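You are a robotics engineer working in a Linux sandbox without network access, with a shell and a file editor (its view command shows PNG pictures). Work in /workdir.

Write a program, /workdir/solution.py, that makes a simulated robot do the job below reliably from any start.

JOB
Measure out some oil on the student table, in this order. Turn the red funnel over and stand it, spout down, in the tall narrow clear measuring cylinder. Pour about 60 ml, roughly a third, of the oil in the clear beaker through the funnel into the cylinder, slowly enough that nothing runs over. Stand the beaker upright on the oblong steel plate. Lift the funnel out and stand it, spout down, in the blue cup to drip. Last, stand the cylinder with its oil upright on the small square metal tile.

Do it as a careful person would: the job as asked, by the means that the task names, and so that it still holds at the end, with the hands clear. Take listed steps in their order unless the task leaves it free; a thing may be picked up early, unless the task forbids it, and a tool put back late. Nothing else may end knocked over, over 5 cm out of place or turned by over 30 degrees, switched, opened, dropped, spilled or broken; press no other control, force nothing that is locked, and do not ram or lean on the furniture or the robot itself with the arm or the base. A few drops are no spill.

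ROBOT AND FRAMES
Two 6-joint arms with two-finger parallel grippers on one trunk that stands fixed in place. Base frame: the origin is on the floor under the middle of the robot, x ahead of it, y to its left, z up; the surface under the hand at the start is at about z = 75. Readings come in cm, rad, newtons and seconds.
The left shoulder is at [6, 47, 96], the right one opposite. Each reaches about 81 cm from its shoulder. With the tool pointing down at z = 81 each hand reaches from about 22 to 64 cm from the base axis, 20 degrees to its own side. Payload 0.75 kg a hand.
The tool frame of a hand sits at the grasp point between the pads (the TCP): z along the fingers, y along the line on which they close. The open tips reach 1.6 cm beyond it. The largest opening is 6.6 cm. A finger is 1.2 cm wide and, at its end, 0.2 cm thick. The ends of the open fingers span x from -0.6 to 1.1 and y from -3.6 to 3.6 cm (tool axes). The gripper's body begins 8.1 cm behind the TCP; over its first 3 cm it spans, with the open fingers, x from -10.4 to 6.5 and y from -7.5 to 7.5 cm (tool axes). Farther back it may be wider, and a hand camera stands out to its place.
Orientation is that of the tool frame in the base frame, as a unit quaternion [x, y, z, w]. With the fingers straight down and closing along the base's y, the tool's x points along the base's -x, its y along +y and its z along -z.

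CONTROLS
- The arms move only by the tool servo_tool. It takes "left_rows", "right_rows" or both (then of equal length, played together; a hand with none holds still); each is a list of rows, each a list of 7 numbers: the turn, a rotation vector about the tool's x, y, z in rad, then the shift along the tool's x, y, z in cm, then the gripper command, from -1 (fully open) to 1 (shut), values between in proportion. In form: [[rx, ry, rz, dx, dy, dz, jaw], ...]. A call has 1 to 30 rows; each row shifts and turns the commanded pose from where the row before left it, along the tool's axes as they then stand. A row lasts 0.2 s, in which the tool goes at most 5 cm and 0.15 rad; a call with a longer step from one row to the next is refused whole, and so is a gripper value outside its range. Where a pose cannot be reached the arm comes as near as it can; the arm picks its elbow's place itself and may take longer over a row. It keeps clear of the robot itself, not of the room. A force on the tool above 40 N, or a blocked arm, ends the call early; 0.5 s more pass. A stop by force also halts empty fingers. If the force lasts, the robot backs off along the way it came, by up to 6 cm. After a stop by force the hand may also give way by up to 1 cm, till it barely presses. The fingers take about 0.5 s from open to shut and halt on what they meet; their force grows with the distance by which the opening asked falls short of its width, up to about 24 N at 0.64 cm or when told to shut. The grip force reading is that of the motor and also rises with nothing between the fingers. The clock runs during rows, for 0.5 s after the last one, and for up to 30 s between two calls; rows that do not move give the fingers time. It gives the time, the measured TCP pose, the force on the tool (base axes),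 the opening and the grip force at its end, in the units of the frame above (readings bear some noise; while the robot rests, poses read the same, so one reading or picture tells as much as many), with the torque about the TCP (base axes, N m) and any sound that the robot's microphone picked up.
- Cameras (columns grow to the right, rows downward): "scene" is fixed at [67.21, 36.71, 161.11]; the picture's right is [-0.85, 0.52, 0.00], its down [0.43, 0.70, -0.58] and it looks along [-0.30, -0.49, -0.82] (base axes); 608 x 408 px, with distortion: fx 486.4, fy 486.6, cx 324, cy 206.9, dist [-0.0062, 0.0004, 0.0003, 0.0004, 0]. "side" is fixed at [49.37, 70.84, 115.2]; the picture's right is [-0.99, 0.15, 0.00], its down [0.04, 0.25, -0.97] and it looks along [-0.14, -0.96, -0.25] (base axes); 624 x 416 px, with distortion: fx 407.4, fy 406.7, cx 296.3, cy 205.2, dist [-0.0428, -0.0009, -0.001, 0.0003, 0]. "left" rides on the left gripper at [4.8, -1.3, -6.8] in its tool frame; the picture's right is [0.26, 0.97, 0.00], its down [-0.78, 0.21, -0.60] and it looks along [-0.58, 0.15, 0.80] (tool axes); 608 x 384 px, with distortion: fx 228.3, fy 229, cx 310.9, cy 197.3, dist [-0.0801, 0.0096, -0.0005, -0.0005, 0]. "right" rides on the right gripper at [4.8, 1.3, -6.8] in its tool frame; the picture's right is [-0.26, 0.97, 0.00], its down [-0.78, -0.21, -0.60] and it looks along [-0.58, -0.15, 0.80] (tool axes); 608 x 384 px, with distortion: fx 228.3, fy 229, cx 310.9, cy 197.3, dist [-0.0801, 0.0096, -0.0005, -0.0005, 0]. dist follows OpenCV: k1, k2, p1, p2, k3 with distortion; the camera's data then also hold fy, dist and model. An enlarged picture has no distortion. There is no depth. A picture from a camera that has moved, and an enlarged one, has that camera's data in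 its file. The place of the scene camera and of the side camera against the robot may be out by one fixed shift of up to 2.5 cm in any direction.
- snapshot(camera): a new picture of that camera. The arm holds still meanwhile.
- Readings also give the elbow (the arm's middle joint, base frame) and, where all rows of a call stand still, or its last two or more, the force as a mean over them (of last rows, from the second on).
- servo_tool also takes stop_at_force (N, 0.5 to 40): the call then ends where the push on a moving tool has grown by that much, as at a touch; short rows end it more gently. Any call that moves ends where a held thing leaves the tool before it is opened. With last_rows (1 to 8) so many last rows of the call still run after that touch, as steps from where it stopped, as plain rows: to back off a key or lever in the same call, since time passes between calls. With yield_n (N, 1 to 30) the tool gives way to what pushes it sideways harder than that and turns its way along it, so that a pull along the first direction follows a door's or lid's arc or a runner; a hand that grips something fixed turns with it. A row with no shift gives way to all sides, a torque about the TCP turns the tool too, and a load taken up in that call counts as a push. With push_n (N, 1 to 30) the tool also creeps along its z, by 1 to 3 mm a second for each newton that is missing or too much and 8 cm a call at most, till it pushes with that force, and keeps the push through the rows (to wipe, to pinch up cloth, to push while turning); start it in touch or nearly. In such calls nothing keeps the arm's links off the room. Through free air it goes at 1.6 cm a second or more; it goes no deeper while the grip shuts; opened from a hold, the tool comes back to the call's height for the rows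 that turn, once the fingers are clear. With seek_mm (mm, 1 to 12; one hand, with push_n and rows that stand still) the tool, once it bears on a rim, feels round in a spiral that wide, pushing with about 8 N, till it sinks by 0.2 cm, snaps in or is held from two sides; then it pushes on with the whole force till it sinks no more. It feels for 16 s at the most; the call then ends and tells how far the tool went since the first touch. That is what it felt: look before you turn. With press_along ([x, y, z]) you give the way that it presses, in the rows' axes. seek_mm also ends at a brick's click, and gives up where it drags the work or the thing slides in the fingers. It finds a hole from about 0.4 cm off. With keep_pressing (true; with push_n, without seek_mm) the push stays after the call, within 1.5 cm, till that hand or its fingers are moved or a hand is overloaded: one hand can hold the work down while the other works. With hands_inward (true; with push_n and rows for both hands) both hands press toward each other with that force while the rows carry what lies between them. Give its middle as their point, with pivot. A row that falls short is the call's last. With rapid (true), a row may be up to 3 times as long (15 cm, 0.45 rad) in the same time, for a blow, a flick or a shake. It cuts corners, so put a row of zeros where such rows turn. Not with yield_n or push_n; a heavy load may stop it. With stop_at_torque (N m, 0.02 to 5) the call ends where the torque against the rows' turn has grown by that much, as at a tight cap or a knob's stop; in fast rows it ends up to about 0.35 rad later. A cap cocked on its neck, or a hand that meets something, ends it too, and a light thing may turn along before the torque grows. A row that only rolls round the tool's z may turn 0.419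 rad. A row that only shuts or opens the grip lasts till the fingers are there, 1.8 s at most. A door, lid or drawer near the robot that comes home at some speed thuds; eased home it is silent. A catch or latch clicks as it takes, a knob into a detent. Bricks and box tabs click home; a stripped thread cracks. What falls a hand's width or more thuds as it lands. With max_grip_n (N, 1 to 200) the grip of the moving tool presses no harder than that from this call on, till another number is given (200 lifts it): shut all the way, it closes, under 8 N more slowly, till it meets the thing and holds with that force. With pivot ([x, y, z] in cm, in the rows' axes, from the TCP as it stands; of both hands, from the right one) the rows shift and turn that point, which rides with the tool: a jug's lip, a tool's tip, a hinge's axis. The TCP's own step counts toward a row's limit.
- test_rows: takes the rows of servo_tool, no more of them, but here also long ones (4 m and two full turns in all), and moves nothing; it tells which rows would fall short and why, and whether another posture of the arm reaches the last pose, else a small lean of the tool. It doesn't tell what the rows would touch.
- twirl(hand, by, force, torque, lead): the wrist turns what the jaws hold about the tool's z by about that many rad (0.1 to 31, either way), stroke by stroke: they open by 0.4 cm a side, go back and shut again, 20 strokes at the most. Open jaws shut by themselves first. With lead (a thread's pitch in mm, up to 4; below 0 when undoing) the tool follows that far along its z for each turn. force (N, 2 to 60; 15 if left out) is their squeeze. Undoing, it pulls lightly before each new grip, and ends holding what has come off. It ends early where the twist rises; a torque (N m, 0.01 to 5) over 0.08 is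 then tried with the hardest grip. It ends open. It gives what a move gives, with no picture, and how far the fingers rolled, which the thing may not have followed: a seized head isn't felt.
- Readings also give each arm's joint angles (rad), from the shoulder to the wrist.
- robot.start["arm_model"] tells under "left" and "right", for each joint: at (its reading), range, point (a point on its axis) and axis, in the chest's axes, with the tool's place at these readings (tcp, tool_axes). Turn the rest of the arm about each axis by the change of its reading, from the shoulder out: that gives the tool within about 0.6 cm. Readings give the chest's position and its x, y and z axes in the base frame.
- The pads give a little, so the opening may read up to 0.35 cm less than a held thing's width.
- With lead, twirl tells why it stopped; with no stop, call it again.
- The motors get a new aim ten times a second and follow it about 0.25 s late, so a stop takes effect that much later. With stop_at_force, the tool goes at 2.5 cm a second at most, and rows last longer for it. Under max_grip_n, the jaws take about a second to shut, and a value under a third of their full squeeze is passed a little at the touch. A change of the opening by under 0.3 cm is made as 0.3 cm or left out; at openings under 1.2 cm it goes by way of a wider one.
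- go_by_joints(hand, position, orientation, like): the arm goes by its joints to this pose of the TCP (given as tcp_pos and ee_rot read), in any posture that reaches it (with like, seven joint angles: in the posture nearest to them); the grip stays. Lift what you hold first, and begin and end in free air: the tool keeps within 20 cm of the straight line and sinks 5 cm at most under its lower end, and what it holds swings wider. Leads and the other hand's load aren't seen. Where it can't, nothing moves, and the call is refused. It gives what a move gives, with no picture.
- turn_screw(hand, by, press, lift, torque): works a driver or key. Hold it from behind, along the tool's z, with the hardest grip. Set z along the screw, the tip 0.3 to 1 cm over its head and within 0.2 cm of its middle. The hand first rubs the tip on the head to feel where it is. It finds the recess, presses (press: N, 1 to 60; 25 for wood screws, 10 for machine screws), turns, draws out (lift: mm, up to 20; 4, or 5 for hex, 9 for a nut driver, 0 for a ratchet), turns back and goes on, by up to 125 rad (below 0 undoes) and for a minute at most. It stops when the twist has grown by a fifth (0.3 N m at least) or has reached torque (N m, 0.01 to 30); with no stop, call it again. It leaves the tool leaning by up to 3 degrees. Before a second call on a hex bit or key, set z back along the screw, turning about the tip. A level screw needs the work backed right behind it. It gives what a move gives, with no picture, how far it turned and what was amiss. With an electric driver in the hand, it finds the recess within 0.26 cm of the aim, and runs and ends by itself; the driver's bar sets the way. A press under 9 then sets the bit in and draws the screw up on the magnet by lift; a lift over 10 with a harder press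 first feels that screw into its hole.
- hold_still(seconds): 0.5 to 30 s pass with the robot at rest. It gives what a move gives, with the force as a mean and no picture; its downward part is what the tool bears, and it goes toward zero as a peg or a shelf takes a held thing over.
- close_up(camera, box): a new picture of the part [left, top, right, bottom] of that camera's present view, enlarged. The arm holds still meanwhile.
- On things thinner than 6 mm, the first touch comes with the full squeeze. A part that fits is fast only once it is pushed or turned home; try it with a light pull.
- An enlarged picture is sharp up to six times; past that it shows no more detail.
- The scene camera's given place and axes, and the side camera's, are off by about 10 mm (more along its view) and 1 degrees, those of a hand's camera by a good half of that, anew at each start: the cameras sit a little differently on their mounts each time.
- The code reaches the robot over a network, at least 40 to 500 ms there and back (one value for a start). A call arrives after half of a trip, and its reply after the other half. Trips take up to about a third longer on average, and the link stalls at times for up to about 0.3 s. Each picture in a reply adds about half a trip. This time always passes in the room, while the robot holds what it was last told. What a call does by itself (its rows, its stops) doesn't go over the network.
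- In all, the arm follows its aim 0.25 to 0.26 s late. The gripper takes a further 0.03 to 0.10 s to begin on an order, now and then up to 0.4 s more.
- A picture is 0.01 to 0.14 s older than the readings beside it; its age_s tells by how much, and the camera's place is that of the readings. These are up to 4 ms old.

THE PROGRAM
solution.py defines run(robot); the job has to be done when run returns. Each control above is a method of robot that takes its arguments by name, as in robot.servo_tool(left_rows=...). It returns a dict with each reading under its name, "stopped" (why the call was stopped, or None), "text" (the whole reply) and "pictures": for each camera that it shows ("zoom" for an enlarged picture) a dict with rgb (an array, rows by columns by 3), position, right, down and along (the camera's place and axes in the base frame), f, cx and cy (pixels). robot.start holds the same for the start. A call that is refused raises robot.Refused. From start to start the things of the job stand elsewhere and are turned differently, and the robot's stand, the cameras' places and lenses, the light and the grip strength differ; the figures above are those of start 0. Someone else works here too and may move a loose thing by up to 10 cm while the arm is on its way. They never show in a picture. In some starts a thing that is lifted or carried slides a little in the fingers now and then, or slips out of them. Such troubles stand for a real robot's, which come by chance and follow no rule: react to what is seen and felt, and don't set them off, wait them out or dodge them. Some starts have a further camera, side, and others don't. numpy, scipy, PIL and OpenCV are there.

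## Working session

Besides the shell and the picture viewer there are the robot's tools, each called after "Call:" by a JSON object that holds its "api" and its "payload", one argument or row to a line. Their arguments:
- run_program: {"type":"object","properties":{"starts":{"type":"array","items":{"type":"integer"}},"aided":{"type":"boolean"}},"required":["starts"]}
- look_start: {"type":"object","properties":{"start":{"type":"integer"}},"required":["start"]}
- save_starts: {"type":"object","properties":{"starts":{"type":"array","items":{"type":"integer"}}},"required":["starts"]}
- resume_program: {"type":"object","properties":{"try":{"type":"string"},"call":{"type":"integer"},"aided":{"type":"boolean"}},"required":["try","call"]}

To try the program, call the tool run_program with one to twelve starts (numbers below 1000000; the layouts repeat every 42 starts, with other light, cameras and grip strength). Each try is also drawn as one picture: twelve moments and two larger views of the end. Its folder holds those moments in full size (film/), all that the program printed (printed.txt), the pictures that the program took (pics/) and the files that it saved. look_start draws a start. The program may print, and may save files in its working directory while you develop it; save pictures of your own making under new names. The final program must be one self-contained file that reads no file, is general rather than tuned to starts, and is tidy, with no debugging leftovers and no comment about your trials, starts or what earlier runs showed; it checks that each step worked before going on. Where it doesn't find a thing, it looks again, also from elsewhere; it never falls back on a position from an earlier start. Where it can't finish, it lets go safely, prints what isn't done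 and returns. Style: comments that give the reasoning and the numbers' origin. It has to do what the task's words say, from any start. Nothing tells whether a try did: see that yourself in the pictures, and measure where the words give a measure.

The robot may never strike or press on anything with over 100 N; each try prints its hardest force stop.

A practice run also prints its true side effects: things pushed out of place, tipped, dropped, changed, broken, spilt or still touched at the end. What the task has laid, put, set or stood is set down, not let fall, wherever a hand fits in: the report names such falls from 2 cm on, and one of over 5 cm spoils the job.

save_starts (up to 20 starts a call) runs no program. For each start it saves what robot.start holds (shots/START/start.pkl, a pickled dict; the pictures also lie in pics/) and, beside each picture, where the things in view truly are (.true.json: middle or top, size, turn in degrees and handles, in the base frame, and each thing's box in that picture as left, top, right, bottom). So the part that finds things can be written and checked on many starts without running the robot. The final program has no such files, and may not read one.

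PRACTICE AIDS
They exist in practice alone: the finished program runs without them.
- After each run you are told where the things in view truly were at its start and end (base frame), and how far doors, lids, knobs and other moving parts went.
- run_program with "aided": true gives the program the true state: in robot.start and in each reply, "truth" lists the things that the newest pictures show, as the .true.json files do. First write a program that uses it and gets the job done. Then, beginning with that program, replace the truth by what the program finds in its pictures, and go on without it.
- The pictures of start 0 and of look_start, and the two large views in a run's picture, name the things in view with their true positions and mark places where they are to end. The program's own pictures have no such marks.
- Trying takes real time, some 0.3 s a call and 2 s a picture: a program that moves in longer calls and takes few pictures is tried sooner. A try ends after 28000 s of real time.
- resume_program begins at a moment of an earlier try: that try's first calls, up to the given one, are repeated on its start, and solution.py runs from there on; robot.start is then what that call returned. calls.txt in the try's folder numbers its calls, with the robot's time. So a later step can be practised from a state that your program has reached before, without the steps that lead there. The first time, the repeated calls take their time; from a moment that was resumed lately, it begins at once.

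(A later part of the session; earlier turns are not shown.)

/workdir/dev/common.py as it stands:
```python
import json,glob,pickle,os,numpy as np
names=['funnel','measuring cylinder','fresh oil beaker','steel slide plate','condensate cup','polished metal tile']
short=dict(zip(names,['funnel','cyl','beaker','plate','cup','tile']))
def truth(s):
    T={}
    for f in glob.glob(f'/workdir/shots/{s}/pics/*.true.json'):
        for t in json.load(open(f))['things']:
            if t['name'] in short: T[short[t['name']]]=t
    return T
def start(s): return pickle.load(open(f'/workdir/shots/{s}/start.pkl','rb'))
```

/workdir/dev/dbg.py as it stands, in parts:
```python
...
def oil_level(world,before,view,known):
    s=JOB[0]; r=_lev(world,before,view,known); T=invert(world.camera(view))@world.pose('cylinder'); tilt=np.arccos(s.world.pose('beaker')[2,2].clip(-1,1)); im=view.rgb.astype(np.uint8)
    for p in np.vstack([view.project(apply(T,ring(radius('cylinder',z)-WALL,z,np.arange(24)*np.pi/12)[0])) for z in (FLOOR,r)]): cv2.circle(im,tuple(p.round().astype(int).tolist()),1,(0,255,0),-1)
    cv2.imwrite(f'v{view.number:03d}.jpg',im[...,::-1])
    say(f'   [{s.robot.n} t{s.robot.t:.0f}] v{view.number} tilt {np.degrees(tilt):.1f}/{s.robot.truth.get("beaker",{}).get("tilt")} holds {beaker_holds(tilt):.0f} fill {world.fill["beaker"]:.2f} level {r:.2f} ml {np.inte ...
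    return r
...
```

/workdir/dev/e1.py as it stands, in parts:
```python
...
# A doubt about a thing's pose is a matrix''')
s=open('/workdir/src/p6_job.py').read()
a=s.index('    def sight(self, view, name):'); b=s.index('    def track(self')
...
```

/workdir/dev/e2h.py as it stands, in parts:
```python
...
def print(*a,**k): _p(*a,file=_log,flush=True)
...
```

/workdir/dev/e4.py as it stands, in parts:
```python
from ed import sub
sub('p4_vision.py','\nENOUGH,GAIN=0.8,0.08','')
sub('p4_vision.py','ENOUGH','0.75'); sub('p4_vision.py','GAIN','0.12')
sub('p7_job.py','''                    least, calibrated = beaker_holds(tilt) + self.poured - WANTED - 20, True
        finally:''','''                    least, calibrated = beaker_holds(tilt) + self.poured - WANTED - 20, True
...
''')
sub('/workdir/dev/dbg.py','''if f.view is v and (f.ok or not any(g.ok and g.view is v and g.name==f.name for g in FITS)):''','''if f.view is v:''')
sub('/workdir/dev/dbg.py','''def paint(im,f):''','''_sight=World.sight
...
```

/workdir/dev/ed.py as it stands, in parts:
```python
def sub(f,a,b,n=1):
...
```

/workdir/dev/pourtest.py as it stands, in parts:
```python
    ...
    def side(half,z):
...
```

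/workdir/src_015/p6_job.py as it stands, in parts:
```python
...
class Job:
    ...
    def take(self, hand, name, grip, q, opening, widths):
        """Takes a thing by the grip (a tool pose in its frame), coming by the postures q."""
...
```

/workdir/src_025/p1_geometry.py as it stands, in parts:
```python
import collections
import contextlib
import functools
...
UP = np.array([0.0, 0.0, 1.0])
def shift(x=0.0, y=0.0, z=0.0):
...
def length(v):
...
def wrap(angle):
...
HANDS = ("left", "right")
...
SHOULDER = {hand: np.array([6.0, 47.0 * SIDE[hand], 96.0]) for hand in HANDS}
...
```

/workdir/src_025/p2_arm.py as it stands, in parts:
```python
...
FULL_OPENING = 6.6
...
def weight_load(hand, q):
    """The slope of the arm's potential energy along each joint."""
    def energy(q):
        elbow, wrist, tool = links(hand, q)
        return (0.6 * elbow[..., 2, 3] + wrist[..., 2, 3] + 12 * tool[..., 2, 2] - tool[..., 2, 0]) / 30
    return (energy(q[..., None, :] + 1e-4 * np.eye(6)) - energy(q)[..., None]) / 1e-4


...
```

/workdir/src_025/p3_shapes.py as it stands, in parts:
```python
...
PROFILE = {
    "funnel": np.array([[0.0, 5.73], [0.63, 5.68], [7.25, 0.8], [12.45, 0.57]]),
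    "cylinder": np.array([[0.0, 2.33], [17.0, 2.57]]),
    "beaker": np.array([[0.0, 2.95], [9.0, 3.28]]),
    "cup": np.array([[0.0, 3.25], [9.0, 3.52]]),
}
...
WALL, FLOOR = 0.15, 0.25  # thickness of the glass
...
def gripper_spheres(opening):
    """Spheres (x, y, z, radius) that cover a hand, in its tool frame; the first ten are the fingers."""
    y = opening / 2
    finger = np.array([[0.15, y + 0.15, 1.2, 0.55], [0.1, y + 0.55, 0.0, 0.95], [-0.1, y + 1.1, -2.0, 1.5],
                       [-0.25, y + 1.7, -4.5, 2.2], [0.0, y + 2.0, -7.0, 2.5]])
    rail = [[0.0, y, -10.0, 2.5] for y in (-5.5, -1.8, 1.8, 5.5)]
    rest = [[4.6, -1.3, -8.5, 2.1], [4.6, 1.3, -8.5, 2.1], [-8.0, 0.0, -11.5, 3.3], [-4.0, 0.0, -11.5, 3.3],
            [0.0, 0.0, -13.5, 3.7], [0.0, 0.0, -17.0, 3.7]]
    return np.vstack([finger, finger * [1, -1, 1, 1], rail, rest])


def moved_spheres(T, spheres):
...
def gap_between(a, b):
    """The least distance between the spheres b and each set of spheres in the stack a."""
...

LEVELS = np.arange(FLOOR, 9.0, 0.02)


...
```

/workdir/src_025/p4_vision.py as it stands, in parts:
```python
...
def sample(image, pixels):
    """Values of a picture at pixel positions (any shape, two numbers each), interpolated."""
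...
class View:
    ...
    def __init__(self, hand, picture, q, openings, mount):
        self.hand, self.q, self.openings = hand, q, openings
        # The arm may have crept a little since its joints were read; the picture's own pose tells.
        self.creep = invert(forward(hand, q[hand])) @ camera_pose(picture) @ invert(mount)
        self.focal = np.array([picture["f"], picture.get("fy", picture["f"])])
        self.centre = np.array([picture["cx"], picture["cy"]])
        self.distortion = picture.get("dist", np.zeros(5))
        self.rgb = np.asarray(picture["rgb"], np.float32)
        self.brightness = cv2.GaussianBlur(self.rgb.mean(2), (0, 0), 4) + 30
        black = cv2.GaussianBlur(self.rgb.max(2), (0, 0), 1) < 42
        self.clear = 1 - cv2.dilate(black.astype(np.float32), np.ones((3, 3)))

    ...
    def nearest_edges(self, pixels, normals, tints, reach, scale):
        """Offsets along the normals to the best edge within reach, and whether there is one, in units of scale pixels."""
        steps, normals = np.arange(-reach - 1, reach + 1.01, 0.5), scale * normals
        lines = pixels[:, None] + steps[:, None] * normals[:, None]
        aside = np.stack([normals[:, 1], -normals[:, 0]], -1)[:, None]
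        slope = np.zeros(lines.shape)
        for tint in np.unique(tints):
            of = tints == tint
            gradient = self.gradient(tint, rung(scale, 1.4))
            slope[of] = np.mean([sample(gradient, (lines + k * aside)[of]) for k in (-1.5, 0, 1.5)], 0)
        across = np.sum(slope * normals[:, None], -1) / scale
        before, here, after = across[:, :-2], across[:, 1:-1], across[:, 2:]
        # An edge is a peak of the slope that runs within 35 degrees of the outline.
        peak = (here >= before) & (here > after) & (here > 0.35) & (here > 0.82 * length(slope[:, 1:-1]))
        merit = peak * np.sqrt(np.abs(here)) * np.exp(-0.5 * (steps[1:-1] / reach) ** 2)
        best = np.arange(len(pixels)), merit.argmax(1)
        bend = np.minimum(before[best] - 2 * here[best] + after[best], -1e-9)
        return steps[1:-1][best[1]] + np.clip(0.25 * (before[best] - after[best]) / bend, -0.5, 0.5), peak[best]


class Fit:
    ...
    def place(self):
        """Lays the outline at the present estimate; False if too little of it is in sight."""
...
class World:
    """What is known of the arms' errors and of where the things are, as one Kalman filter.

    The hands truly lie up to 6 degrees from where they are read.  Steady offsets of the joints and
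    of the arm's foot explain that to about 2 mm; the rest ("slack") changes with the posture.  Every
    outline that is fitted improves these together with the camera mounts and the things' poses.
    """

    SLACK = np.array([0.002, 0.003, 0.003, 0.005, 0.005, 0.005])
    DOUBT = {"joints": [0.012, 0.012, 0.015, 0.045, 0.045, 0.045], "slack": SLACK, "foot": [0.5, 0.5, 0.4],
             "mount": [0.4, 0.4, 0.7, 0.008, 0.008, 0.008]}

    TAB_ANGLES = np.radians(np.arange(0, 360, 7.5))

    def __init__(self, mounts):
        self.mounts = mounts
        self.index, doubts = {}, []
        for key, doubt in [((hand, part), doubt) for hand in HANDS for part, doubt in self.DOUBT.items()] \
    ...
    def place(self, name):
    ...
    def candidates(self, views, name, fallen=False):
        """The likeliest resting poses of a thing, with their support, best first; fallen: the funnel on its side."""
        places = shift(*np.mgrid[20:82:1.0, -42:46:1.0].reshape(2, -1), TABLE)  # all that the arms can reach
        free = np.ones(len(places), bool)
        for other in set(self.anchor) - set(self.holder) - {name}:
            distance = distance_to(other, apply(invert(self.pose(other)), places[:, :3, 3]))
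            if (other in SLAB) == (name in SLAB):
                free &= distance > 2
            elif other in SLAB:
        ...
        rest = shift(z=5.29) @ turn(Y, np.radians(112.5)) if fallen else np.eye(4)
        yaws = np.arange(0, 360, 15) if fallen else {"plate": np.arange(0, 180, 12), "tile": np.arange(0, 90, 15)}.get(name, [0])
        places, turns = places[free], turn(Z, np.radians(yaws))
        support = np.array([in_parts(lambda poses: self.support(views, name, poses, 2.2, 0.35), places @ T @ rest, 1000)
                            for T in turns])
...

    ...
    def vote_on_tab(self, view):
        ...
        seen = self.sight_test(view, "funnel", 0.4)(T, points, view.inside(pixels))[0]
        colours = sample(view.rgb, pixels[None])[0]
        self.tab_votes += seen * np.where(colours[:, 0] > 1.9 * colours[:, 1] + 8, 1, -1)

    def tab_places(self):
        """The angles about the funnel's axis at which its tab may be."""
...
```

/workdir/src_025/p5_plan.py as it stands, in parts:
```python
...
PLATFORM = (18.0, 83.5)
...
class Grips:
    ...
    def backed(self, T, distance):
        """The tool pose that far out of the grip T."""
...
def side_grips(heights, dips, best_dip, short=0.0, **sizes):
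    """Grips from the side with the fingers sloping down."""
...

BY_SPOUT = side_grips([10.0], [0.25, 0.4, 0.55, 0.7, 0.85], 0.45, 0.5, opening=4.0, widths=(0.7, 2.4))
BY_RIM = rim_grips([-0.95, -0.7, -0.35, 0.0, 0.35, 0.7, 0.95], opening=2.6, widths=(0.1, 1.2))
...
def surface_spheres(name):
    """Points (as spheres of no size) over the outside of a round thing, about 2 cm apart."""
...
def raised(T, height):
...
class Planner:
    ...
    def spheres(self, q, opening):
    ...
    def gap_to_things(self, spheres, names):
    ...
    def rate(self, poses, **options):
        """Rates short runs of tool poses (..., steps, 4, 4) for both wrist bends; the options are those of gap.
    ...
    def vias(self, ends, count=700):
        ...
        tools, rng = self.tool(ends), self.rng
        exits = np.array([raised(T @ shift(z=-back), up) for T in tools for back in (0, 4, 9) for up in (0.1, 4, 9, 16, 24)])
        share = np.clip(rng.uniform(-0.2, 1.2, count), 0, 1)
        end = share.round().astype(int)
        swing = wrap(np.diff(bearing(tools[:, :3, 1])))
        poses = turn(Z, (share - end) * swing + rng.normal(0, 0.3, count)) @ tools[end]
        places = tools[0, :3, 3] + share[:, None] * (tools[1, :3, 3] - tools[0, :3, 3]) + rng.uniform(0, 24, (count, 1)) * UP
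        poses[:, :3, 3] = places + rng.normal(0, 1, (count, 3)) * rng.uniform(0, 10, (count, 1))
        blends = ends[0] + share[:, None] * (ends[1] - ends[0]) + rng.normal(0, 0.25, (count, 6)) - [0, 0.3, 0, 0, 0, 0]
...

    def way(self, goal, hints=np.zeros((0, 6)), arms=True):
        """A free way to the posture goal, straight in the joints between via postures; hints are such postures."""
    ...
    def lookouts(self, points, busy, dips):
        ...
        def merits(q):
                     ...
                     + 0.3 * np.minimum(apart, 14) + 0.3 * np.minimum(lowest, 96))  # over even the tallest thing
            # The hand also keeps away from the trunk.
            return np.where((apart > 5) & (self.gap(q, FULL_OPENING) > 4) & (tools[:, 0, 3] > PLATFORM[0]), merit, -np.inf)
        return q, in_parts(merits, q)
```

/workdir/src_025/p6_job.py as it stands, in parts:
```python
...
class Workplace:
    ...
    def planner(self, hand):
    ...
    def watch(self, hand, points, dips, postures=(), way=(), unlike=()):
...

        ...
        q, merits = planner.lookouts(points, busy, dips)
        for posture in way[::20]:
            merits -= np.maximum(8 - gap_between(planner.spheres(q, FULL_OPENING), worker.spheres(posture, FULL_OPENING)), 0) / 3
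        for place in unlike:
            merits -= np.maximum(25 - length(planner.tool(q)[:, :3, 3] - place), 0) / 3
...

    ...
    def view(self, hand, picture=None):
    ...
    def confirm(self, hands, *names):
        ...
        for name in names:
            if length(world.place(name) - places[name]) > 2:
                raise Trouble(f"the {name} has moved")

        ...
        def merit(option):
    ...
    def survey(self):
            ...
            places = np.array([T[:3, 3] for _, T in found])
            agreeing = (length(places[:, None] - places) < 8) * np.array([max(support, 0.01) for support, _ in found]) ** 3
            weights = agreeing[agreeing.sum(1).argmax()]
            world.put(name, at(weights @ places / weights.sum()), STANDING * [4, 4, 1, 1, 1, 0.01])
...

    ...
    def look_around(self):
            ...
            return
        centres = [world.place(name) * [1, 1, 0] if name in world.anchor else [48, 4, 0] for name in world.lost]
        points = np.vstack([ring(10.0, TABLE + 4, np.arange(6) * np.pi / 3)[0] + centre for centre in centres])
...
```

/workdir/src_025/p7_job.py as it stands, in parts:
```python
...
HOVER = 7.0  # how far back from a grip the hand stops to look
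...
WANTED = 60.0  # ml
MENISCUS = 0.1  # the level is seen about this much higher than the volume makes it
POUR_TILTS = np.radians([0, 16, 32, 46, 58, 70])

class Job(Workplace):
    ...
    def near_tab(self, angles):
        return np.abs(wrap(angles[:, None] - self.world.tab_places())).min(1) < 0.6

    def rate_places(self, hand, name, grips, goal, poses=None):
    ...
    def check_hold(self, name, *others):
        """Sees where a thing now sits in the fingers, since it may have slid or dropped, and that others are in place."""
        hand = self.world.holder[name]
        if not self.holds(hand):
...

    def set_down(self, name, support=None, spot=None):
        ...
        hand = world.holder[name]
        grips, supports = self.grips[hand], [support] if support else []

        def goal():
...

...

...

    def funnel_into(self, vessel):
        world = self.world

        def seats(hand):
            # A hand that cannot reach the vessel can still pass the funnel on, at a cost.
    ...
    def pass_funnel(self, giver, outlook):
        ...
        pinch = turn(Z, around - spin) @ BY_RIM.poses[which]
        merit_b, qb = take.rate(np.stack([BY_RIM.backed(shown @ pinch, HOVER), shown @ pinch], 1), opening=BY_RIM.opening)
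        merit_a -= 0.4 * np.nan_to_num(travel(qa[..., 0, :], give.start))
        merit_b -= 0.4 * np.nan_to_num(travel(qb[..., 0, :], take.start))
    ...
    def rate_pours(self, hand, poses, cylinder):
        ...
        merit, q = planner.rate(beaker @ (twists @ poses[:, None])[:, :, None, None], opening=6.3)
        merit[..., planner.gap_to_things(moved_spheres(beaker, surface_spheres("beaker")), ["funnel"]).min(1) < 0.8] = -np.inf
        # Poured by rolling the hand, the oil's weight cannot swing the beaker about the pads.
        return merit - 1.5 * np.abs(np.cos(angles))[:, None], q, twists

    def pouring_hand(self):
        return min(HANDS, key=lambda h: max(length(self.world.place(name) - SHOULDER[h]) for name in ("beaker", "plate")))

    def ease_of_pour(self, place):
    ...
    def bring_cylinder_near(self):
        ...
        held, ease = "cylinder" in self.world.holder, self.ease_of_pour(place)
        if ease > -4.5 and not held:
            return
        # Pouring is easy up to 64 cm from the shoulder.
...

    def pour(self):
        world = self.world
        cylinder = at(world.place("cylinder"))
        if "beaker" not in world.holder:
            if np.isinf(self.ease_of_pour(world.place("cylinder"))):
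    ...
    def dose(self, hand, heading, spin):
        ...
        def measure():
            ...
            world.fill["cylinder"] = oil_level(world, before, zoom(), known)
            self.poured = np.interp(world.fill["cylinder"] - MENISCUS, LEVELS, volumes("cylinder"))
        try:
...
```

```bash
cd /workdir/dev; python3 - <<'E'
from ed import sub
sub('p1_geometry.py','import collections\n','''"""Measures out 60 ml of oil through a funnel, and puts beaker, funnel and cylinder in their places.

The arms' readings are degrees off and there is no sense of touch, so everything goes by the two
hand cameras.  Known outlines are fitted to their pictures, and one filter learns from the fits
where the things are, how they sit in the fingers and how far the arms are off.  One hand works
while the other watches it.  Each step is checked by eye; after a trouble the table is looked over
anew, and the job goes on from how things stand then.
"""

import collections
''')
sub('p2_arm.py','''    """The slope of the arm's potential energy along each joint."""
''','''    """The slope of the arm's potential energy along each joint.

    The weights are rough shares: the hand's lies 12 cm beyond the wrist and 1 cm to its camera's far side.
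    """
''')
sub('p3_shapes.py','''    """Spheres (x, y, z, radius) that cover a hand, in its tool frame; the first ten are the fingers."""
''','''    """Spheres (x, y, z, radius) that cover a hand, in its tool frame; the first ten are the fingers.

    They follow the gripper's stated sizes, and for the rest what one hand's camera shows of the other.
    """
''')
sub('p3_shapes.py','LEVELS = np.arange(FLOOR, 9.0, 0.02)\n','LEVELS = np.arange(FLOOR, 9.0, 0.02)  # oil heights up to the beaker\'s rim\n')
sub('p4_vision.py','''        """Offsets along the normals to the best edge within reach, and whether there is one, in units of scale pixels."""
''','''        """Offsets along the normals to the best edge within reach (in scale pixels), and whether there is one."""
''')
sub('p4_vision.py','''        yaws = np.arange(0, 360, 15) if fallen else {"plate": np.arange(0, 180, 12), "tile": np.arange(0, 90, 15)}.get(name, [0])
''','''        yaws = {"plate": np.arange(0, 180, 12), "tile": np.arange(0, 90, 15),
                "funnel": np.arange(0, 360, 15) if fallen else [0]}.get(name, [0])
''')
sub('p4_vision.py','''    SLACK = np.array([0.002, 0.003, 0.003, 0.005, 0.005, 0.005])
''','''    # Standard deviations (rad, cm) that add up to the stated errors of the fingertips and the cameras.
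    SLACK = np.array([0.002, 0.003, 0.003, 0.005, 0.005, 0.005])
''')
sub('p4_vision.py','''        black = cv2.GaussianBlur(self.rgb.max(2), (0, 0), 1) < 42
''','''        black = cv2.GaussianBlur(self.rgb.max(2), (0, 0), 1) < 42  # nothing but the robot is that dark
''')
sub('p4_vision.py','''        colours = sample(view.rgb, pixels[None])[0]
''','''        colours = sample(view.rgb, pixels[None])[0]  # the wood has about 1.4 times more red than green
''')
sub('p5_plan.py','''        exits = np.array([raised(T @ shift(z=-back), up) for T in tools for back in (0, 4, 9) for up in (0.1, 4, 9, 16, 24)])
''','''        exits = np.array([raised(T @ shift(z=-back), up)
                          for T in tools for back in (0, 4, 9) for up in (0.1, 4, 9, 16, 24)])
''')
sub('p5_plan.py','''        places = tools[0, :3, 3] + share[:, None] * (tools[1, :3, 3] - tools[0, :3, 3]) + rng.uniform(0, 24, (count, 1)) * UP
''','''        begin, finish = tools[:, :3, 3]
        places = begin + share[:, None] * (finish - begin) + rng.uniform(0, 24, (count, 1)) * UP
''')
sub('p5_plan.py','''            # The hand also keeps away from the trunk.
            return np.where((apart > 5) & (self.gap(q, FULL_OPENING) > 4) & (tools[:, 0, 3] > PLATFORM[0]), merit, -np.inf)
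''','''            # The hand keeps away from the other arm, the things and the trunk.
            safe = (apart > 5) & (self.gap(q, FULL_OPENING) > 4) & (tools[:, 0, 3] > PLATFORM[0])
            return np.where(safe, merit, -np.inf)
''')
sub('p5_plan.py','''BY_SPOUT = side_grips(''','''# Heights and widths follow from PROFILE, the widths with room for the pads' give and a slanted hold.
BY_SPOUT = side_grips(''')
sub('p6_job.py','''        for posture in way[::20]:
            merits -= np.maximum(8 - gap_between(planner.spheres(q, FULL_OPENING), worker.spheres(posture, FULL_OPENING)), 0) / 3
''','''        for posture in way[::20]:  # 8 cm from the other's way, it will not force a detour
            gap = gap_between(planner.spheres(q, FULL_OPENING), worker.spheres(posture, FULL_OPENING))
            merits -= np.maximum(8 - gap, 0) / 3
''')
sub('p6_job.py','''            agreeing = (length(places[:, None] - places) < 8) * np.array([max(support, 0.01) for support, _ in found]) ** 3
''','''            supports = np.array([max(support, 0.01) for support, _ in found])
            agreeing = (length(places[:, None] - places) < 8) * supports ** 3  # 6 degrees at 70 cm are about 8 cm
''')
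sub('p6_job.py','''        centres = [world.place(name)''','''        # A thing is moved by 10 cm at the most.  For one never seen, the hands look toward the middle of their reach.
        centres = [world.place(name)''')
sub('p6_job.py','''            if length(world.place(name) - places[name]) > 2:
''','''            if length(world.place(name) - places[name]) > 2:  # ways keep only 3 cm from things
''')
sub('p7_job.py','''        """Sees where a thing now sits in the fingers, since it may have slid or dropped, and that others are in place."""
''','''        """Sees where a thing, which may slide or drop, now sits in the fingers, and that others are in place."""
''')
sub('p7_job.py','''        grips, supports = self.grips[hand], [support] if support else []
''','''        supports = [support] if support else []
''')
sub('p7_job.py','''        merit_b, qb = take.rate(np.stack([BY_RIM.backed(shown @ pinch, HOVER), shown @ pinch], 1), opening=BY_RIM.opening)
''','''        taken = shown @ pinch
        merit_b, qb = take.rate(np.stack([BY_RIM.backed(taken, HOVER), taken], 1), opening=BY_RIM.opening)
''')
sub('p7_job.py','''        merit[..., planner.gap_to_things(moved_spheres(beaker, surface_spheres("beaker")), ["funnel"]).min(1) < 0.8] = -np.inf
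''','''        gap = planner.gap_to_things(moved_spheres(beaker, surface_spheres("beaker")), ["funnel"]).min(1)
        merit[..., gap < 0.8] = -np.inf
''')
sub('p7_job.py','''        return min(HANDS, key=lambda h: max(length(self.world.place(name) - SHOULDER[h]) for name in ("beaker", "plate")))
''','''        places = np.array([self.world.place("beaker"), self.world.place("plate")])
        return min(HANDS, key=lambda hand: length(places - SHOULDER[hand]).max())
''')
sub('p7_job.py','''MENISCUS = 0.1  # the level is seen about this much higher than the volume makes it
''','''LEVEL_BIAS = 0.07  # gauged against known volumes, the oil's level reads this much too low (1 ml)
''')
sub('p7_job.py','world.fill["cylinder"] - MENISCUS','world.fill["cylinder"] + LEVEL_BIAS')
sub('p7_job.py','''        return np.abs(wrap(angles[:, None] - self.world.tab_places())).min(1) < 0.6
''','''        """Whether a pinch at these angles about the funnel's axis would come within 3 cm of its tab."""
        return np.abs(wrap(angles[:, None] - self.world.tab_places())).min(1) < 0.6
''')
sub('p7_job.py','''        if ease > -4.5 and not held:
''','''        if ease > -4.5 and not held:  # below that merit the joints have little room left for corrections
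''')
sub('p7_job.py','''    def funnel_into(self, vessel):
        world = self.world
''','''    def funnel_into(self, vessel):
        """Stands the funnel spout down in a vessel, from wherever and however it lies now."""
        world = self.world
''')
sub('p7_job.py','''    def pour(self):
        world = self.world
''','''    def pour(self):
        """Takes the beaker over the funnel, with the other hand where it sees the cylinder from the side, and pours."""
        world = self.world
''')
sub('p7_job.py','''    def pouring_hand(self):
''','''    def pouring_hand(self):
        """The hand that has both the beaker and the plate nearer."""
''')
sub('/workdir/dev/dbg.py','r-MENISCUS','r+LEVEL_BIAS')
E
cd /workdir; bash dev/build.sh; awk 'length>120{print FILENAME":"FNR": "$0}' src/*.py; cat dev/mm.sh; sed -n 1,20p dev/mock.py | cut -c1-200; grep -n -i "start\|trial\|run" solution.py | grep "#\|\"\"\"" 
```

```text
sed -e 's/ watch[0-9]*//g; s/funne-\?[0-9]* //g' $1 | awk '{printf "%s%s", (/^[0-9]/?"\n":" "), $0}' | sed -e 's/  */ /g; s/Poured about//; s/All is done.//; s/calls.*cpu/cpu/'
# kinematic mock: the world model is the truth
import lib,sys,time,traceback,resource
from lib import *
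from common import truth,start
np.set_printoptions(precision=2,suppress=True,linewidth=200)
lib.SAG*=0; lib.FRICTION*=0; lib.FRICTION_PER_LOAD*=0
class Robot:
    class Refused(Exception): pass
    def __init__(s,st): s.start=st; s.calls=0; s.t=0; s.pics=0
    def hold_still(s,seconds): s.t+=seconds
    def close_up(s,**k): s.pics+=1; return {'pictures':{'zoom':None}}
LOG=[]
def send(a,commands,jaw):
    J=a.robot.job; w=J.world; a.robot.calls+=1; a.robot.t+=0.2*len(commands)+1
    jaw=np.atleast_1d(jaw)[-1]
    if np.abs(commands-a.q).max()>1e-6:
        p=Planner(w,a.hand,a.q,J.openings(),None)
        sp=p.spheres(commands,a.opening); g=gap_between(sp,p.other_arm).min()
        J.worst['arms']=min(J.worst['arms'],g); J.worst['room']=min(J.worst['room'],joint_room(commands).min())
        J.worst['body']=min(J.worst['body'],p.gap_to_things(sp[...,10:,:],list(p.things)).min())
105:# Link lengths and joint ranges as in robot.start["arm_model"]; the upper arm has a 6 cm crank.
570:        """For each outline point, about 1 where an edge of its tint runs the right way through it."""
591:        # An edge is a peak of the slope that runs within 35 degrees of the outline.
783:        """Starts a thing afresh at the pose T."""
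1117:        """Rates short runs of tool poses (..., steps, 4, 4) for both wrist bends; the options are those of gap.
1253:            # The hand keeps away from the other arm, the things and the trunk.
1761:        # Slow oil runs back 2 to 3 cm along the glass, so the lip is held only 1 cm short of the
```

```bash
cd /workdir; python3 - <<'E'
import cv2,numpy as np,glob
# the wood's red/green ratio, to check the figure in the comment
r=[]
for f in sorted(glob.glob('runs/025_start41*/r00[2-7].png')):
    im=cv2.imread(f)[...,::-1].astype(float)+1
    m=(im[...,0]>im[...,1]*1.05)&(im[...,0]>80)&(im[...,1]>im[...,2]*1.05)
    r.append(np.median((im[...,0]/im[...,1])[m]))
print(np.percentile(r,[0,25,50,75,100]))
E
```

```text
[1.22115385 1.28699743 1.30212214 1.31600877 1.36645963]
```

```bash
cd /workdir/dev; python3 - <<'E'
from ed import sub
sub('p4_vision.py','# the wood has about 1.4 times more red than green','# the wood\'s red is about 1.3 times its green')
sub('p3_shapes.py',"They follow the gripper's stated sizes, and for the rest what one hand's camera shows of the other.","They follow the gripper's stated sizes and the fingers' outline in the pictures.")
sub('p2_arm.py',"The weights are rough shares: the hand's lies 12 cm beyond the wrist and 1 cm to its camera's far side.","The weights are rough shares; the hand's acts 12 cm beyond the wrist and 1 cm away from the camera's side.")
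E
cd /workdir; bash dev/build.sh; cd dev; (timeout 500 python3 mock.py 3 > m1.txt 2>&1 & timeout 500 python3 mock.py 17 > o1.txt 2>&1; wait); bash mm.sh m1.txt | cut -c1-600; bash mm.sh o1.txt | cut -c1-600; cmp lib.py ../solution.py && echo clean
```

```text
3 ~~~~~~^^^^^^^^^^^^^^^^^^^^^ File "/workdir/dev/mock.py", line 43, in dose s.dosing=True; s.maxt=0; LOG.append('dose:'+hand[0]); Job.dose(s,hand,*a); s.dosing=False ~~~~~~~~^^^^^^^^^^^ File "/workdir/dev/lib.py", line 1877, in dose measure() ~~~~~~~^^ File "/workdir/dev/lib.py", line 1854, in measure world.fill["cylinder"] = oil_level(world, before, zoom(), known) ~~~~~~~~~^^^^^^^^^^^^^^^^^^^^^^^^^^^^^^ File "/workdir/dev/mock.py", line 54, in level return np.interp(max(J.true_oil-beaker_holds(J.maxt),0),volumes('cylinder'),LEVELS)+MENISCUS ^^^^^^^^ NameError: name 'MENISCUS' is not defined |

17 ~~~~~~^^^^^^^^^^^^^^^^^^^^^ File "/workdir/dev/mock.py", line 43, in dose s.dosing=True; s.maxt=0; LOG.append('dose:'+hand[0]); Job.dose(s,hand,*a); s.dosing=False ~~~~~~~~^^^^^^^^^^^ File "/workdir/dev/lib.py", line 1877, in dose measure() ~~~~~~~^^ File "/workdir/dev/lib.py", line 1854, in measure world.fill["cylinder"] = oil_level(world, before, zoom(), known) ~~~~~~~~~^^^^^^^^^^^^^^^^^^^^^^^^^^^^^^ File "/workdir/dev/mock.py", line 54, in level return np.interp(max(J.true_oil-beaker_holds(J.maxt),0),volumes('cylinder'),LEVELS)+MENISCUS ^^^^^^^^ NameError: name 'MENISCUS' is not defined 
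clean
```

```bash
cd /workdir/dev; sed -i 's/+MENISCUS/-LEVEL_BIAS/' mock.py; (timeout 500 python3 mock.py 3 > m1.txt 2>&1 & timeout 500 python3 mock.py 17 > o1.txt 2>&1; wait); bash mm.sh m1.txt | cut -c1-600; bash mm.sh o1.txt | cut -c1-600; cmp lib.py ../solution.py && echo clean; grep -c MENISCUS ../solution.py
```

```text
3  59 ml.  |cyl pick-1 R set_d-1 |fun pick-1 R pass_-2 set_d-1 |bea pick-11 L pour-4 dose:l set_d-4 <gene-1 |fun pick-4 R set_d-3 |cyl pick-1 L set_d-0 arms 5.88 room 0.20 body 1.66 table 1.35 lean -3.56 elbow 0.76 cpu 5 MB 107

17  59 ml.  |fun pick-1 R pass_-1 set_d-1 |bea pick-11 L pour-4 dose:l set_d-5 <gene-1 |fun pick-3 R set_d-2 |cyl pick-1 L set_d-1 arms 6.78 room 0.24 body 1.66 table 1.35 lean -2.98 elbow 0.88 cpu 3 MB 107
clean
0
```

Call:
{"api": "run_program", "payload": {
  "starts": [500,501,502,503,504,505,506,507,508,509,510,511]
}}

```text
start 500: the program ran to its end; ended at 485 s after 243 calls; force stops 0; side effects: none; picture: runs/026_start500/film.png
truly, at the start (base frame, cm): funnel middle [30.1, -3.8, 81.2], turned -115.0 degrees; measuring cylinder middle [42.3, 2.6, 83.5], turned -84.0 degrees; fresh oil beaker middle [42.6, 28.1, 79.5], turned -162.0 degrees; steel slide plate middle [57.0, 30.2, 75.6], turned -40.0 degrees; condensate cup middle [61.2, 11.5, 79.5], turned -172.0 degrees; polished metal tile middle [42.7, 18.0, 75.4], turned 74.0 degrees
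truly, at the end (base frame, cm): funnel middle [61.3, 10.4, 82.0], turned -92.0 degrees; measuring cylinder middle [42.8, 17.7, 84.4], turned -75.0 degrees; valve stand middle [769.3, -213.5, 115.4], turned -90.0 degrees; fresh oil beaker middle [57.0, 29.9, 80.7], turned -105.0 degrees; steel slide plate middle [57.0, 30.2, 75.6], turned -40.0 degrees; condensate cup middle [61.2, 11.4, 79.5], turned -172.0 degrees; polished metal tile middle [42.7, 18.0, 75.4], turned 74.0 degrees; exercise sheet middle [40.0, -46.0, 75.0], its own corners [[23.8, -37.7, 75.0], [26.8, -58.5, 75.0], [56.2, -54.3, 75.0], [53.2, -33.5, 75.0]], 100% lying open; index card middle [33.0, 52.0, 75.1], turned -86.0 degrees
Poured about 57 ml. All is done.

start 501: the program ran to its end; ended at 478 s after 240 calls; force stops 0; side effects: none; picture: runs/026_start501/film.png
truly, at the start (base frame, cm): funnel middle [37.8, -16.3, 81.2], turned -129.0 degrees; measuring cylinder middle [51.8, 10.6, 83.5], turned -167.0 degrees; fresh oil beaker middle [36.2, 33.3, 79.5], turned 164.0 degrees; steel slide plate middle [57.7, 25.5, 75.6], turned -162.0 degrees; condensate cup middle [56.2, -9.1, 79.5], turned -132.0 degrees; polished metal tile middle [27.2, 9.6, 75.4], turned 80.0 degrees
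truly, at the end (base frame, cm): funnel middle [56.3, -10.0, 82.0], turned -92.0 degrees; measuring cylinder middle [27.4, 9.3, 84.4], turned 142.0 degrees; valve stand middle [769.3, -208.5, 115.4], turned -90.0 degrees; fresh oil beaker middle [57.8, 25.3, 80.7], turned -159.0 degrees; steel slide plate middle [57.7, 25.5, 75.6], turned -162.0 degrees; condensate cup middle [56.2, -9.1, 79.5], turned -133.0 degrees; polished metal tile middle [27.2, 9.6, 75.4], turned 80.0 degrees; exercise sheet middle [40.0, -41.0, 75.0], its own corners [[23.8, -32.7, 75.0], [26.8, -53.5, 75.0], [56.2, -49.3, 75.0], [53.2, -28.5, 75.0]], 100% lying open
Poured about 58 ml. All is done.

start 502: the program ran to its end; ended at 835 s after 444 calls; force stops 0; side effects: cylinder glass tipped; spilled 5 ml or g; sample new is still touched; something was spilt; picture: runs/026_start502/film.png
truly, at the start (base frame, cm): funnel middle [35.6, -12.4, 81.2], turned 134.0 degrees; measuring cylinder middle [48.5, 8.6, 83.5], turned -74.0 degrees; fresh oil beaker middle [46.6, 17.9, 79.5], turned 102.0 degrees; steel slide plate middle [59.9, 19.9, 75.6], turned 16.0 degrees; condensate cup middle [52.0, -12.5, 79.5], turned 142.0 degrees; polished metal tile middle [31.6, 9.2, 75.4], turned -92.0 degrees; index card middle [33.0, 42.0, 75.1], turned -86.0 degrees
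truly, at the end (base frame, cm): funnel middle [41.1, -18.2, 77.5], turned -23.0 degrees; measuring cylinder middle [42.3, -0.4, 77.5], turned -18.0 degrees; valve stand middle [769.3, -223.5, 115.4], turned -90.0 degrees; fresh oil beaker middle [43.6, 7.4, 98.1], turned 136.0 degrees; steel slide plate middle [59.9, 19.9, 75.6], turned 16.0 degrees; condensate cup middle [52.0, -12.5, 79.5], turned 142.0 degrees; polished metal tile middle [31.6, 9.2, 75.4], turned -92.0 degrees; index card middle [50.0, 40.0, 75.1], turned -96.0 degrees; index card middle [33.0, 42.0, 75.1], turned -86.0 degrees
Trouble: not seen in place: cylinder, funnel
Trouble: not found: cylinder
Trouble: not found: cylinder
Trouble: not found: cylinder
Trouble: not found: cylinder
Trouble: not found: cylinder
Trouble: not found: cylinder
Trouble: not found: cylinder
Trouble: not found: cylinder
Trouble: not found: cylinder
Trouble: not found: cylinder
Trouble: not found: cylinder
Trouble: not found: cylinder
Trouble: not found: cylinder
Trouble: not found: cylinder
Trouble: not found: cylinder
Trouble: not found: cylinder
Trouble: not found: cylinder
Trouble: not found: cylinder
Trouble: not found: cylinder
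Trouble: not found: cylinder
Trouble: not found: cylinder
Trouble: not found: cylinder
Trouble: not found: cylinder
Trouble: not found: cylinder
Trouble: not found: cylinder
Trouble: not found: cylinder
Trouble: not found: cylinder
Trouble: not found: cylinder
Trouble: the left arm has no way to get there
Trouble: the left arm has no way to get there
Poured about 0 ml. Not done: stand the funnel in the cylinder; pour the oil; stand the beaker on the plate; stand the funnel in the cup; stand the cylinder on the tile.

start 503: the program ran to its end; ended at 456 s after 232 calls; force stops 0; side effects: none; picture: runs/026_start503/film.png
truly, at the start (base frame, cm): funnel middle [52.9, -20.0, 81.2], turned -8.0 degrees; measuring cylinder middle [41.5, -7.1, 83.5], turned -15.0 degrees; fresh oil beaker middle [40.5, 5.9, 79.5], turned 32.0 degrees; steel slide plate middle [55.7, 20.0, 75.6], turned -128.0 degrees; condensate cup middle [55.3, 0.0, 79.5], turned -120.0 degrees; polished metal tile middle [26.5, 3.8, 75.4], turned -144.0 degrees
truly, at the end (base frame, cm): funnel middle [56.0, 0.8, 82.0], turned 53.0 degrees; measuring cylinder middle [26.4, 3.7, 84.4], turned 19.0 degrees; valve stand middle [769.2, -213.7, 115.4], turned -90.0 degrees; fresh oil beaker middle [55.6, 19.6, 80.7], turned 141.0 degrees; steel slide plate middle [55.7, 20.0, 75.6], turned -128.0 degrees; condensate cup middle [55.4, 0.0, 79.5], turned -120.0 degrees; polished metal tile middle [26.5, 3.8, 75.4], turned -144.0 degrees; exercise sheet middle [40.0, -46.0, 75.0], its own corners [[23.8, -37.7, 75.0], [26.7, -58.5, 75.0], [56.2, -54.3, 75.0], [53.2, -33.5, 75.0]], 100% lying open; index card middle [33.0, 52.0, 75.1], turned -86.0 degrees;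 index card middle [50.0, 50.0, 75.1], turned -96.0 degrees
Poured about 56 ml. All is done.

start 504: the program ran to its end; ended at 696 s after 324 calls; force stops 0; side effects: none; picture: runs/026_start504/film.png
truly, at the start (base frame, cm): funnel middle [41.0, -24.0, 81.2], turned 149.0 degrees; measuring cylinder middle [51.8, -8.1, 83.5], turned 113.0 degrees; fresh oil beaker middle [28.2, 14.8, 79.5], turned 87.0 degrees; steel slide plate middle [56.7, 12.1, 75.6], turned 120.0 degrees; condensate cup middle [58.2, -18.3, 79.5], turned 118.0 degrees; polished metal tile middle [38.2, -4.7, 75.4], turned 95.0 degrees
truly, at the end (base frame, cm): funnel middle [59.0, -19.0, 82.0], turned -45.0 degrees; measuring cylinder middle [38.2, -5.0, 84.4], turned 106.0 degrees; valve stand middle [769.2, -218.7, 115.4], turned -90.0 degrees; fresh oil beaker middle [57.2, 11.5, 80.7], turned 166.0 degrees; steel slide plate middle [56.7, 12.1, 75.6], turned 120.0 degrees; condensate cup middle [58.2, -18.3, 79.5], turned 118.0 degrees; polished metal tile middle [38.2, -4.7, 75.4], turned 95.0 degrees; index card middle [33.0, 47.0, 75.1], turned -86.0 degrees; exercise sheet middle [40.0, -51.0, 75.0], its own corners [[23.8, -42.7, 75.0], [26.7, -63.5, 75.0], [56.2, -59.3, 75.0], [53.2, -38.5, 75.0]], 100% lying open; index card middle [50.0, 45.0, 75.1], turned -96.0 degrees
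Trouble: not seen in place: tile
Trouble: not seen in place: cup
Poured about 59 ml. All is done.

start 505: the program ran to its end; ended at 515 s after 241 calls; force stops 0; side effects: none; picture: runs/026_start505/film.png
truly, at the start (base frame, cm): funnel middle [33.7, -10.3, 81.2], turned -106.0 degrees; measuring cylinder middle [47.0, 1.5, 83.5], turned -173.0 degrees; fresh oil beaker middle [43.0, 13.7, 79.5], turned -131.0 degrees; steel slide plate middle [62.3, 23.8, 75.6], turned 56.0 degrees; condensate cup middle [49.9, -10.7, 79.5], turned -28.0 degrees; polished metal tile middle [30.6, 16.0, 75.4], turned -82.0 degrees
truly, at the end (base frame, cm): funnel middle [49.0, -10.4, 81.9], turned 165.0 degrees; measuring cylinder middle [30.6, 15.8, 84.4], turned 164.0 degrees; valve stand middle [769.3, -208.5, 115.4], turned -90.0 degrees; fresh oil beaker middle [62.5, 23.7, 80.7], turned -55.0 degrees; steel slide plate middle [62.3, 23.8, 75.6], turned 56.0 degrees; condensate cup middle [49.9, -10.7, 79.5], turned -28.0 degrees; polished metal tile middle [30.6, 16.0, 75.4], turned -82.0 degrees; exercise sheet middle [40.0, -41.0, 75.0], its own corners [[23.8, -32.7, 75.0], [26.8, -53.5, 75.0], [56.2, -49.3, 75.0], [53.2, -28.5, 75.0]], 100% lying open
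Poured about 55 ml. All is done.

start 506: the program ran to its end; ended at 524 s after 230 calls; force stops 0; side effects: none; picture: runs/026_start506/film.png
truly, at the start (base frame, cm): funnel middle [29.8, -1.9, 81.2], turned 128.0 degrees; measuring cylinder middle [44.2, -5.8, 83.5], turned 56.0 degrees; fresh oil beaker middle [39.7, 27.2, 79.5], turned 36.0 degrees; steel slide plate middle [59.0, 28.6, 75.6], turned 39.0 degrees; condensate cup middle [56.1, 7.7, 79.5], turned -163.0 degrees; polished metal tile middle [28.6, 22.6, 75.4], turned 72.0 degrees
truly, at the end (base frame, cm): funnel middle [56.4, 8.7, 82.0], turned 77.0 degrees; measuring cylinder middle [28.7, 23.0, 84.4], turned -59.0 degrees; valve stand middle [769.2, -198.7, 115.4], turned -90.0 degrees; fresh oil beaker middle [59.1, 28.5, 80.7], turned 9.0 degrees; steel slide plate middle [59.0, 28.6, 75.6], turned 39.0 degrees; condensate cup middle [56.1, 7.7, 79.5], turned -163.0 degrees; polished metal tile middle [28.6, 22.6, 75.4], turned 73.0 degrees; exercise sheet middle [40.0, -31.0, 75.0], its own corners [[23.8, -22.7, 75.0], [26.7, -43.5, 75.0], [56.2, -39.3, 75.0], [53.2, -18.5, 75.0]], 100% lying open
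Poured about 60 ml. All is done.

start 507: the program ran to its end; ended at 605 s after 277 calls; force stops 0; side effects: none; picture: runs/026_start507/film.png
truly, at the start (base frame, cm): funnel middle [31.7, -5.7, 81.2], turned -85.0 degrees; measuring cylinder middle [54.3, -5.7, 83.5], turned -88.0 degrees; fresh oil beaker middle [46.5, 24.1, 79.5], turned 125.0 degrees; steel slide plate middle [60.6, 14.2, 75.6], turned 34.0 degrees; condensate cup middle [63.7, -4.1, 79.5], turned -7.0 degrees; polished metal tile middle [34.8, 7.8, 75.4], turned 151.0 degrees
truly, at the end (base frame, cm): funnel middle [63.4, -4.9, 81.9], turned -116.0 degrees; measuring cylinder middle [35.0, 7.4, 84.4], turned -52.0 degrees; valve stand middle [774.2, -213.7, 115.4], turned -90.0 degrees; fresh oil beaker middle [61.2, 14.2, 80.7], turned 150.0 degrees; steel slide plate middle [60.6, 14.2, 75.6], turned 34.0 degrees; condensate cup middle [63.7, -4.1, 79.5], turned -7.0 degrees; polished metal tile middle [34.8, 7.8, 75.4], turned 151.0 degrees; exercise sheet middle [45.0, -46.0, 75.0], its own corners [[28.8, -37.7, 75.0], [31.7, -58.5, 75.0], [61.2, -54.3, 75.0], [58.2, -33.5, 75.0]], 100% lying open; index card middle [38.0, 52.0, 75.1], turned -86.0 degrees
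Poured about 61 ml. All is done.

start 508: the program ran to its end; ended at 495 s after 240 calls; force stops 0; side effects: none; picture: runs/026_start508/film.png
truly, at the start (base frame, cm): funnel middle [42.4, -21.1, 81.2], turned -33.0 degrees; measuring cylinder middle [51.1, -0.6, 83.5], turned 54.0 degrees; fresh oil beaker middle [38.9, 9.6, 79.5], turned -152.0 degrees; steel slide plate middle [56.6, 15.6, 75.6], turned -106.0 degrees; condensate cup middle [59.1, -18.9, 79.5], turned 85.0 degrees; polished metal tile middle [31.3, -5.3, 75.4], turned -2.0 degrees
truly, at the end (base frame, cm): funnel middle [58.2, -18.5, 82.0], turned 155.0 degrees; measuring cylinder middle [31.8, -5.0, 84.4], turned 90.0 degrees; valve stand middle [769.3, -213.5, 115.4], turned -90.0 degrees; fresh oil beaker middle [56.8, 15.7, 80.7], turned -166.0 degrees; steel slide plate middle [56.6, 15.6, 75.6], turned -106.0 degrees; condensate cup middle [59.1, -18.9, 79.5], turned 85.0 degrees; polished metal tile middle [31.3, -5.3, 75.4], turned -2.0 degrees; exercise sheet middle [40.0, -46.0, 75.0], its own corners [[23.8, -37.7, 75.0], [26.8, -58.5, 75.0], [56.2, -54.3, 75.0], [53.2, -33.5, 75.0]], 100% lying open; index card middle [33.0, 52.0, 75.1], turned -86.0 degrees
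Poured about 59 ml. All is done.

start 509: the program ran to its end; ended at 492 s after 225 calls; force stops 0; side effects: none; picture: runs/026_start509/film.png
truly, at the start (base frame, cm): funnel middle [39.6, -18.3, 81.2], turned 3.0 degrees; measuring cylinder middle [37.0, -3.9, 83.5], turned 8.0 degrees; fresh oil beaker middle [32.4, 23.4, 79.5], turned -138.0 degrees; steel slide plate middle [47.2, 13.3, 75.6], turned 87.0 degrees; condensate cup middle [54.8, -6.6, 79.5], turned -115.0 degrees; polished metal tile middle [30.8, 13.9, 75.4], turned -96.0 degrees
truly, at the end (base frame, cm): funnel middle [55.3, -5.4, 82.0], turned 71.0 degrees; measuring cylinder middle [30.8, 13.3, 84.4], turned -4.0 degrees; valve stand middle [769.3, -218.5, 115.4], turned -90.0 degrees; fresh oil beaker middle [47.1, 12.7, 80.7], turned -104.0 degrees; steel slide plate middle [47.2, 13.3, 75.6], turned 87.0 degrees; condensate cup middle [54.9, -6.5, 79.5], turned -114.0 degrees; polished metal tile middle [30.8, 13.9, 75.4], turned -96.0 degrees; index card middle [33.0, 47.0, 75.1], turned -86.0 degrees; index card middle [50.0, 45.0, 75.1], turned -96.0 degrees; exercise sheet middle [40.0, -51.0, 75.0], its own corners [[23.8, -42.7, 75.0], [26.8, -63.5, 75.0], [56.2, -59.3, 75.0], [53.2, -38.5, 75.0]], 100% lying open
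Poured about 58 ml. All is done.

start 510: the program ran to its end; ended at 490 s after 243 calls; force stops 0; side effects: none; picture: runs/026_start510/film.png
truly, at the start (base frame, cm): funnel middle [41.4, -7.0, 81.2], turned -118.0 degrees; measuring cylinder middle [28.7, -0.7, 83.5], turned -14.0 degrees; fresh oil beaker middle [41.0, 31.5, 79.5], turned -148.0 degrees; steel slide plate middle [59.3, 20.0, 75.6], turned 167.0 degrees; condensate cup middle [57.4, 0.7, 79.5], turned -18.0 degrees; polished metal tile middle [28.9, 15.5, 75.4], turned -24.0 degrees
truly, at the end (base frame, cm): funnel middle [57.0, -0.2, 81.9], turned -127.0 degrees; measuring cylinder middle [29.0, 15.4, 84.4], turned -14.0 degrees; valve stand middle [769.2, -208.7, 115.4], turned -90.0 degrees; fresh oil beaker middle [59.7, 20.1, 80.7], turned -148.0 degrees; steel slide plate middle [59.3, 20.0, 75.6], turned 167.0 degrees; condensate cup middle [57.5, 0.6, 79.5], turned -18.0 degrees; polished metal tile middle [28.9, 15.5, 75.4], turned -24.0 degrees; exercise sheet middle [40.0, -41.0, 75.0], its own corners [[23.8, -32.7, 75.0], [26.7, -53.5, 75.0], [56.2, -49.3, 75.0], [53.2, -28.5, 75.0]], 100% lying open
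Poured about 60 ml. All is done.

start 511: the program ran to its end; ended at 496 s after 237 calls; force stops 0; side effects: none; picture: runs/026_start511/film.png
truly, at the start (base frame, cm): funnel middle [39.6, -8.5, 81.2], turned -93.0 degrees; measuring cylinder middle [51.2, 1.5, 83.5], turned -152.0 degrees; fresh oil beaker middle [48.9, 23.6, 79.5], turned 20.0 degrees; steel slide plate middle [64.0, 23.8, 75.6], turned 45.0 degrees; condensate cup middle [56.7, -8.5, 79.5], turned 102.0 degrees; polished metal tile middle [33.9, 14.1, 75.4], turned 12.0 degrees
truly, at the end (base frame, cm): funnel middle [56.2, -7.7, 82.0], turned 127.0 degrees; measuring cylinder middle [34.3, 14.0, 84.4], turned 160.0 degrees; valve stand middle [774.2, -203.7, 115.4], turned -90.0 degrees; fresh oil beaker middle [64.3, 23.5, 80.7], turned -30.0 degrees; steel slide plate middle [64.0, 23.8, 75.6], turned 45.0 degrees; condensate cup middle [56.8, -8.5, 79.5], turned 102.0 degrees; polished metal tile middle [33.9, 14.1, 75.4], turned 13.0 degrees; exercise sheet middle [45.0, -36.0, 75.0], its own corners [[28.8, -27.7, 75.0], [31.7, -48.5, 75.0], [61.2, -44.3, 75.0], [58.2, -23.5, 75.0]], 100% lying open
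Poured about 61 ml. All is done.
```

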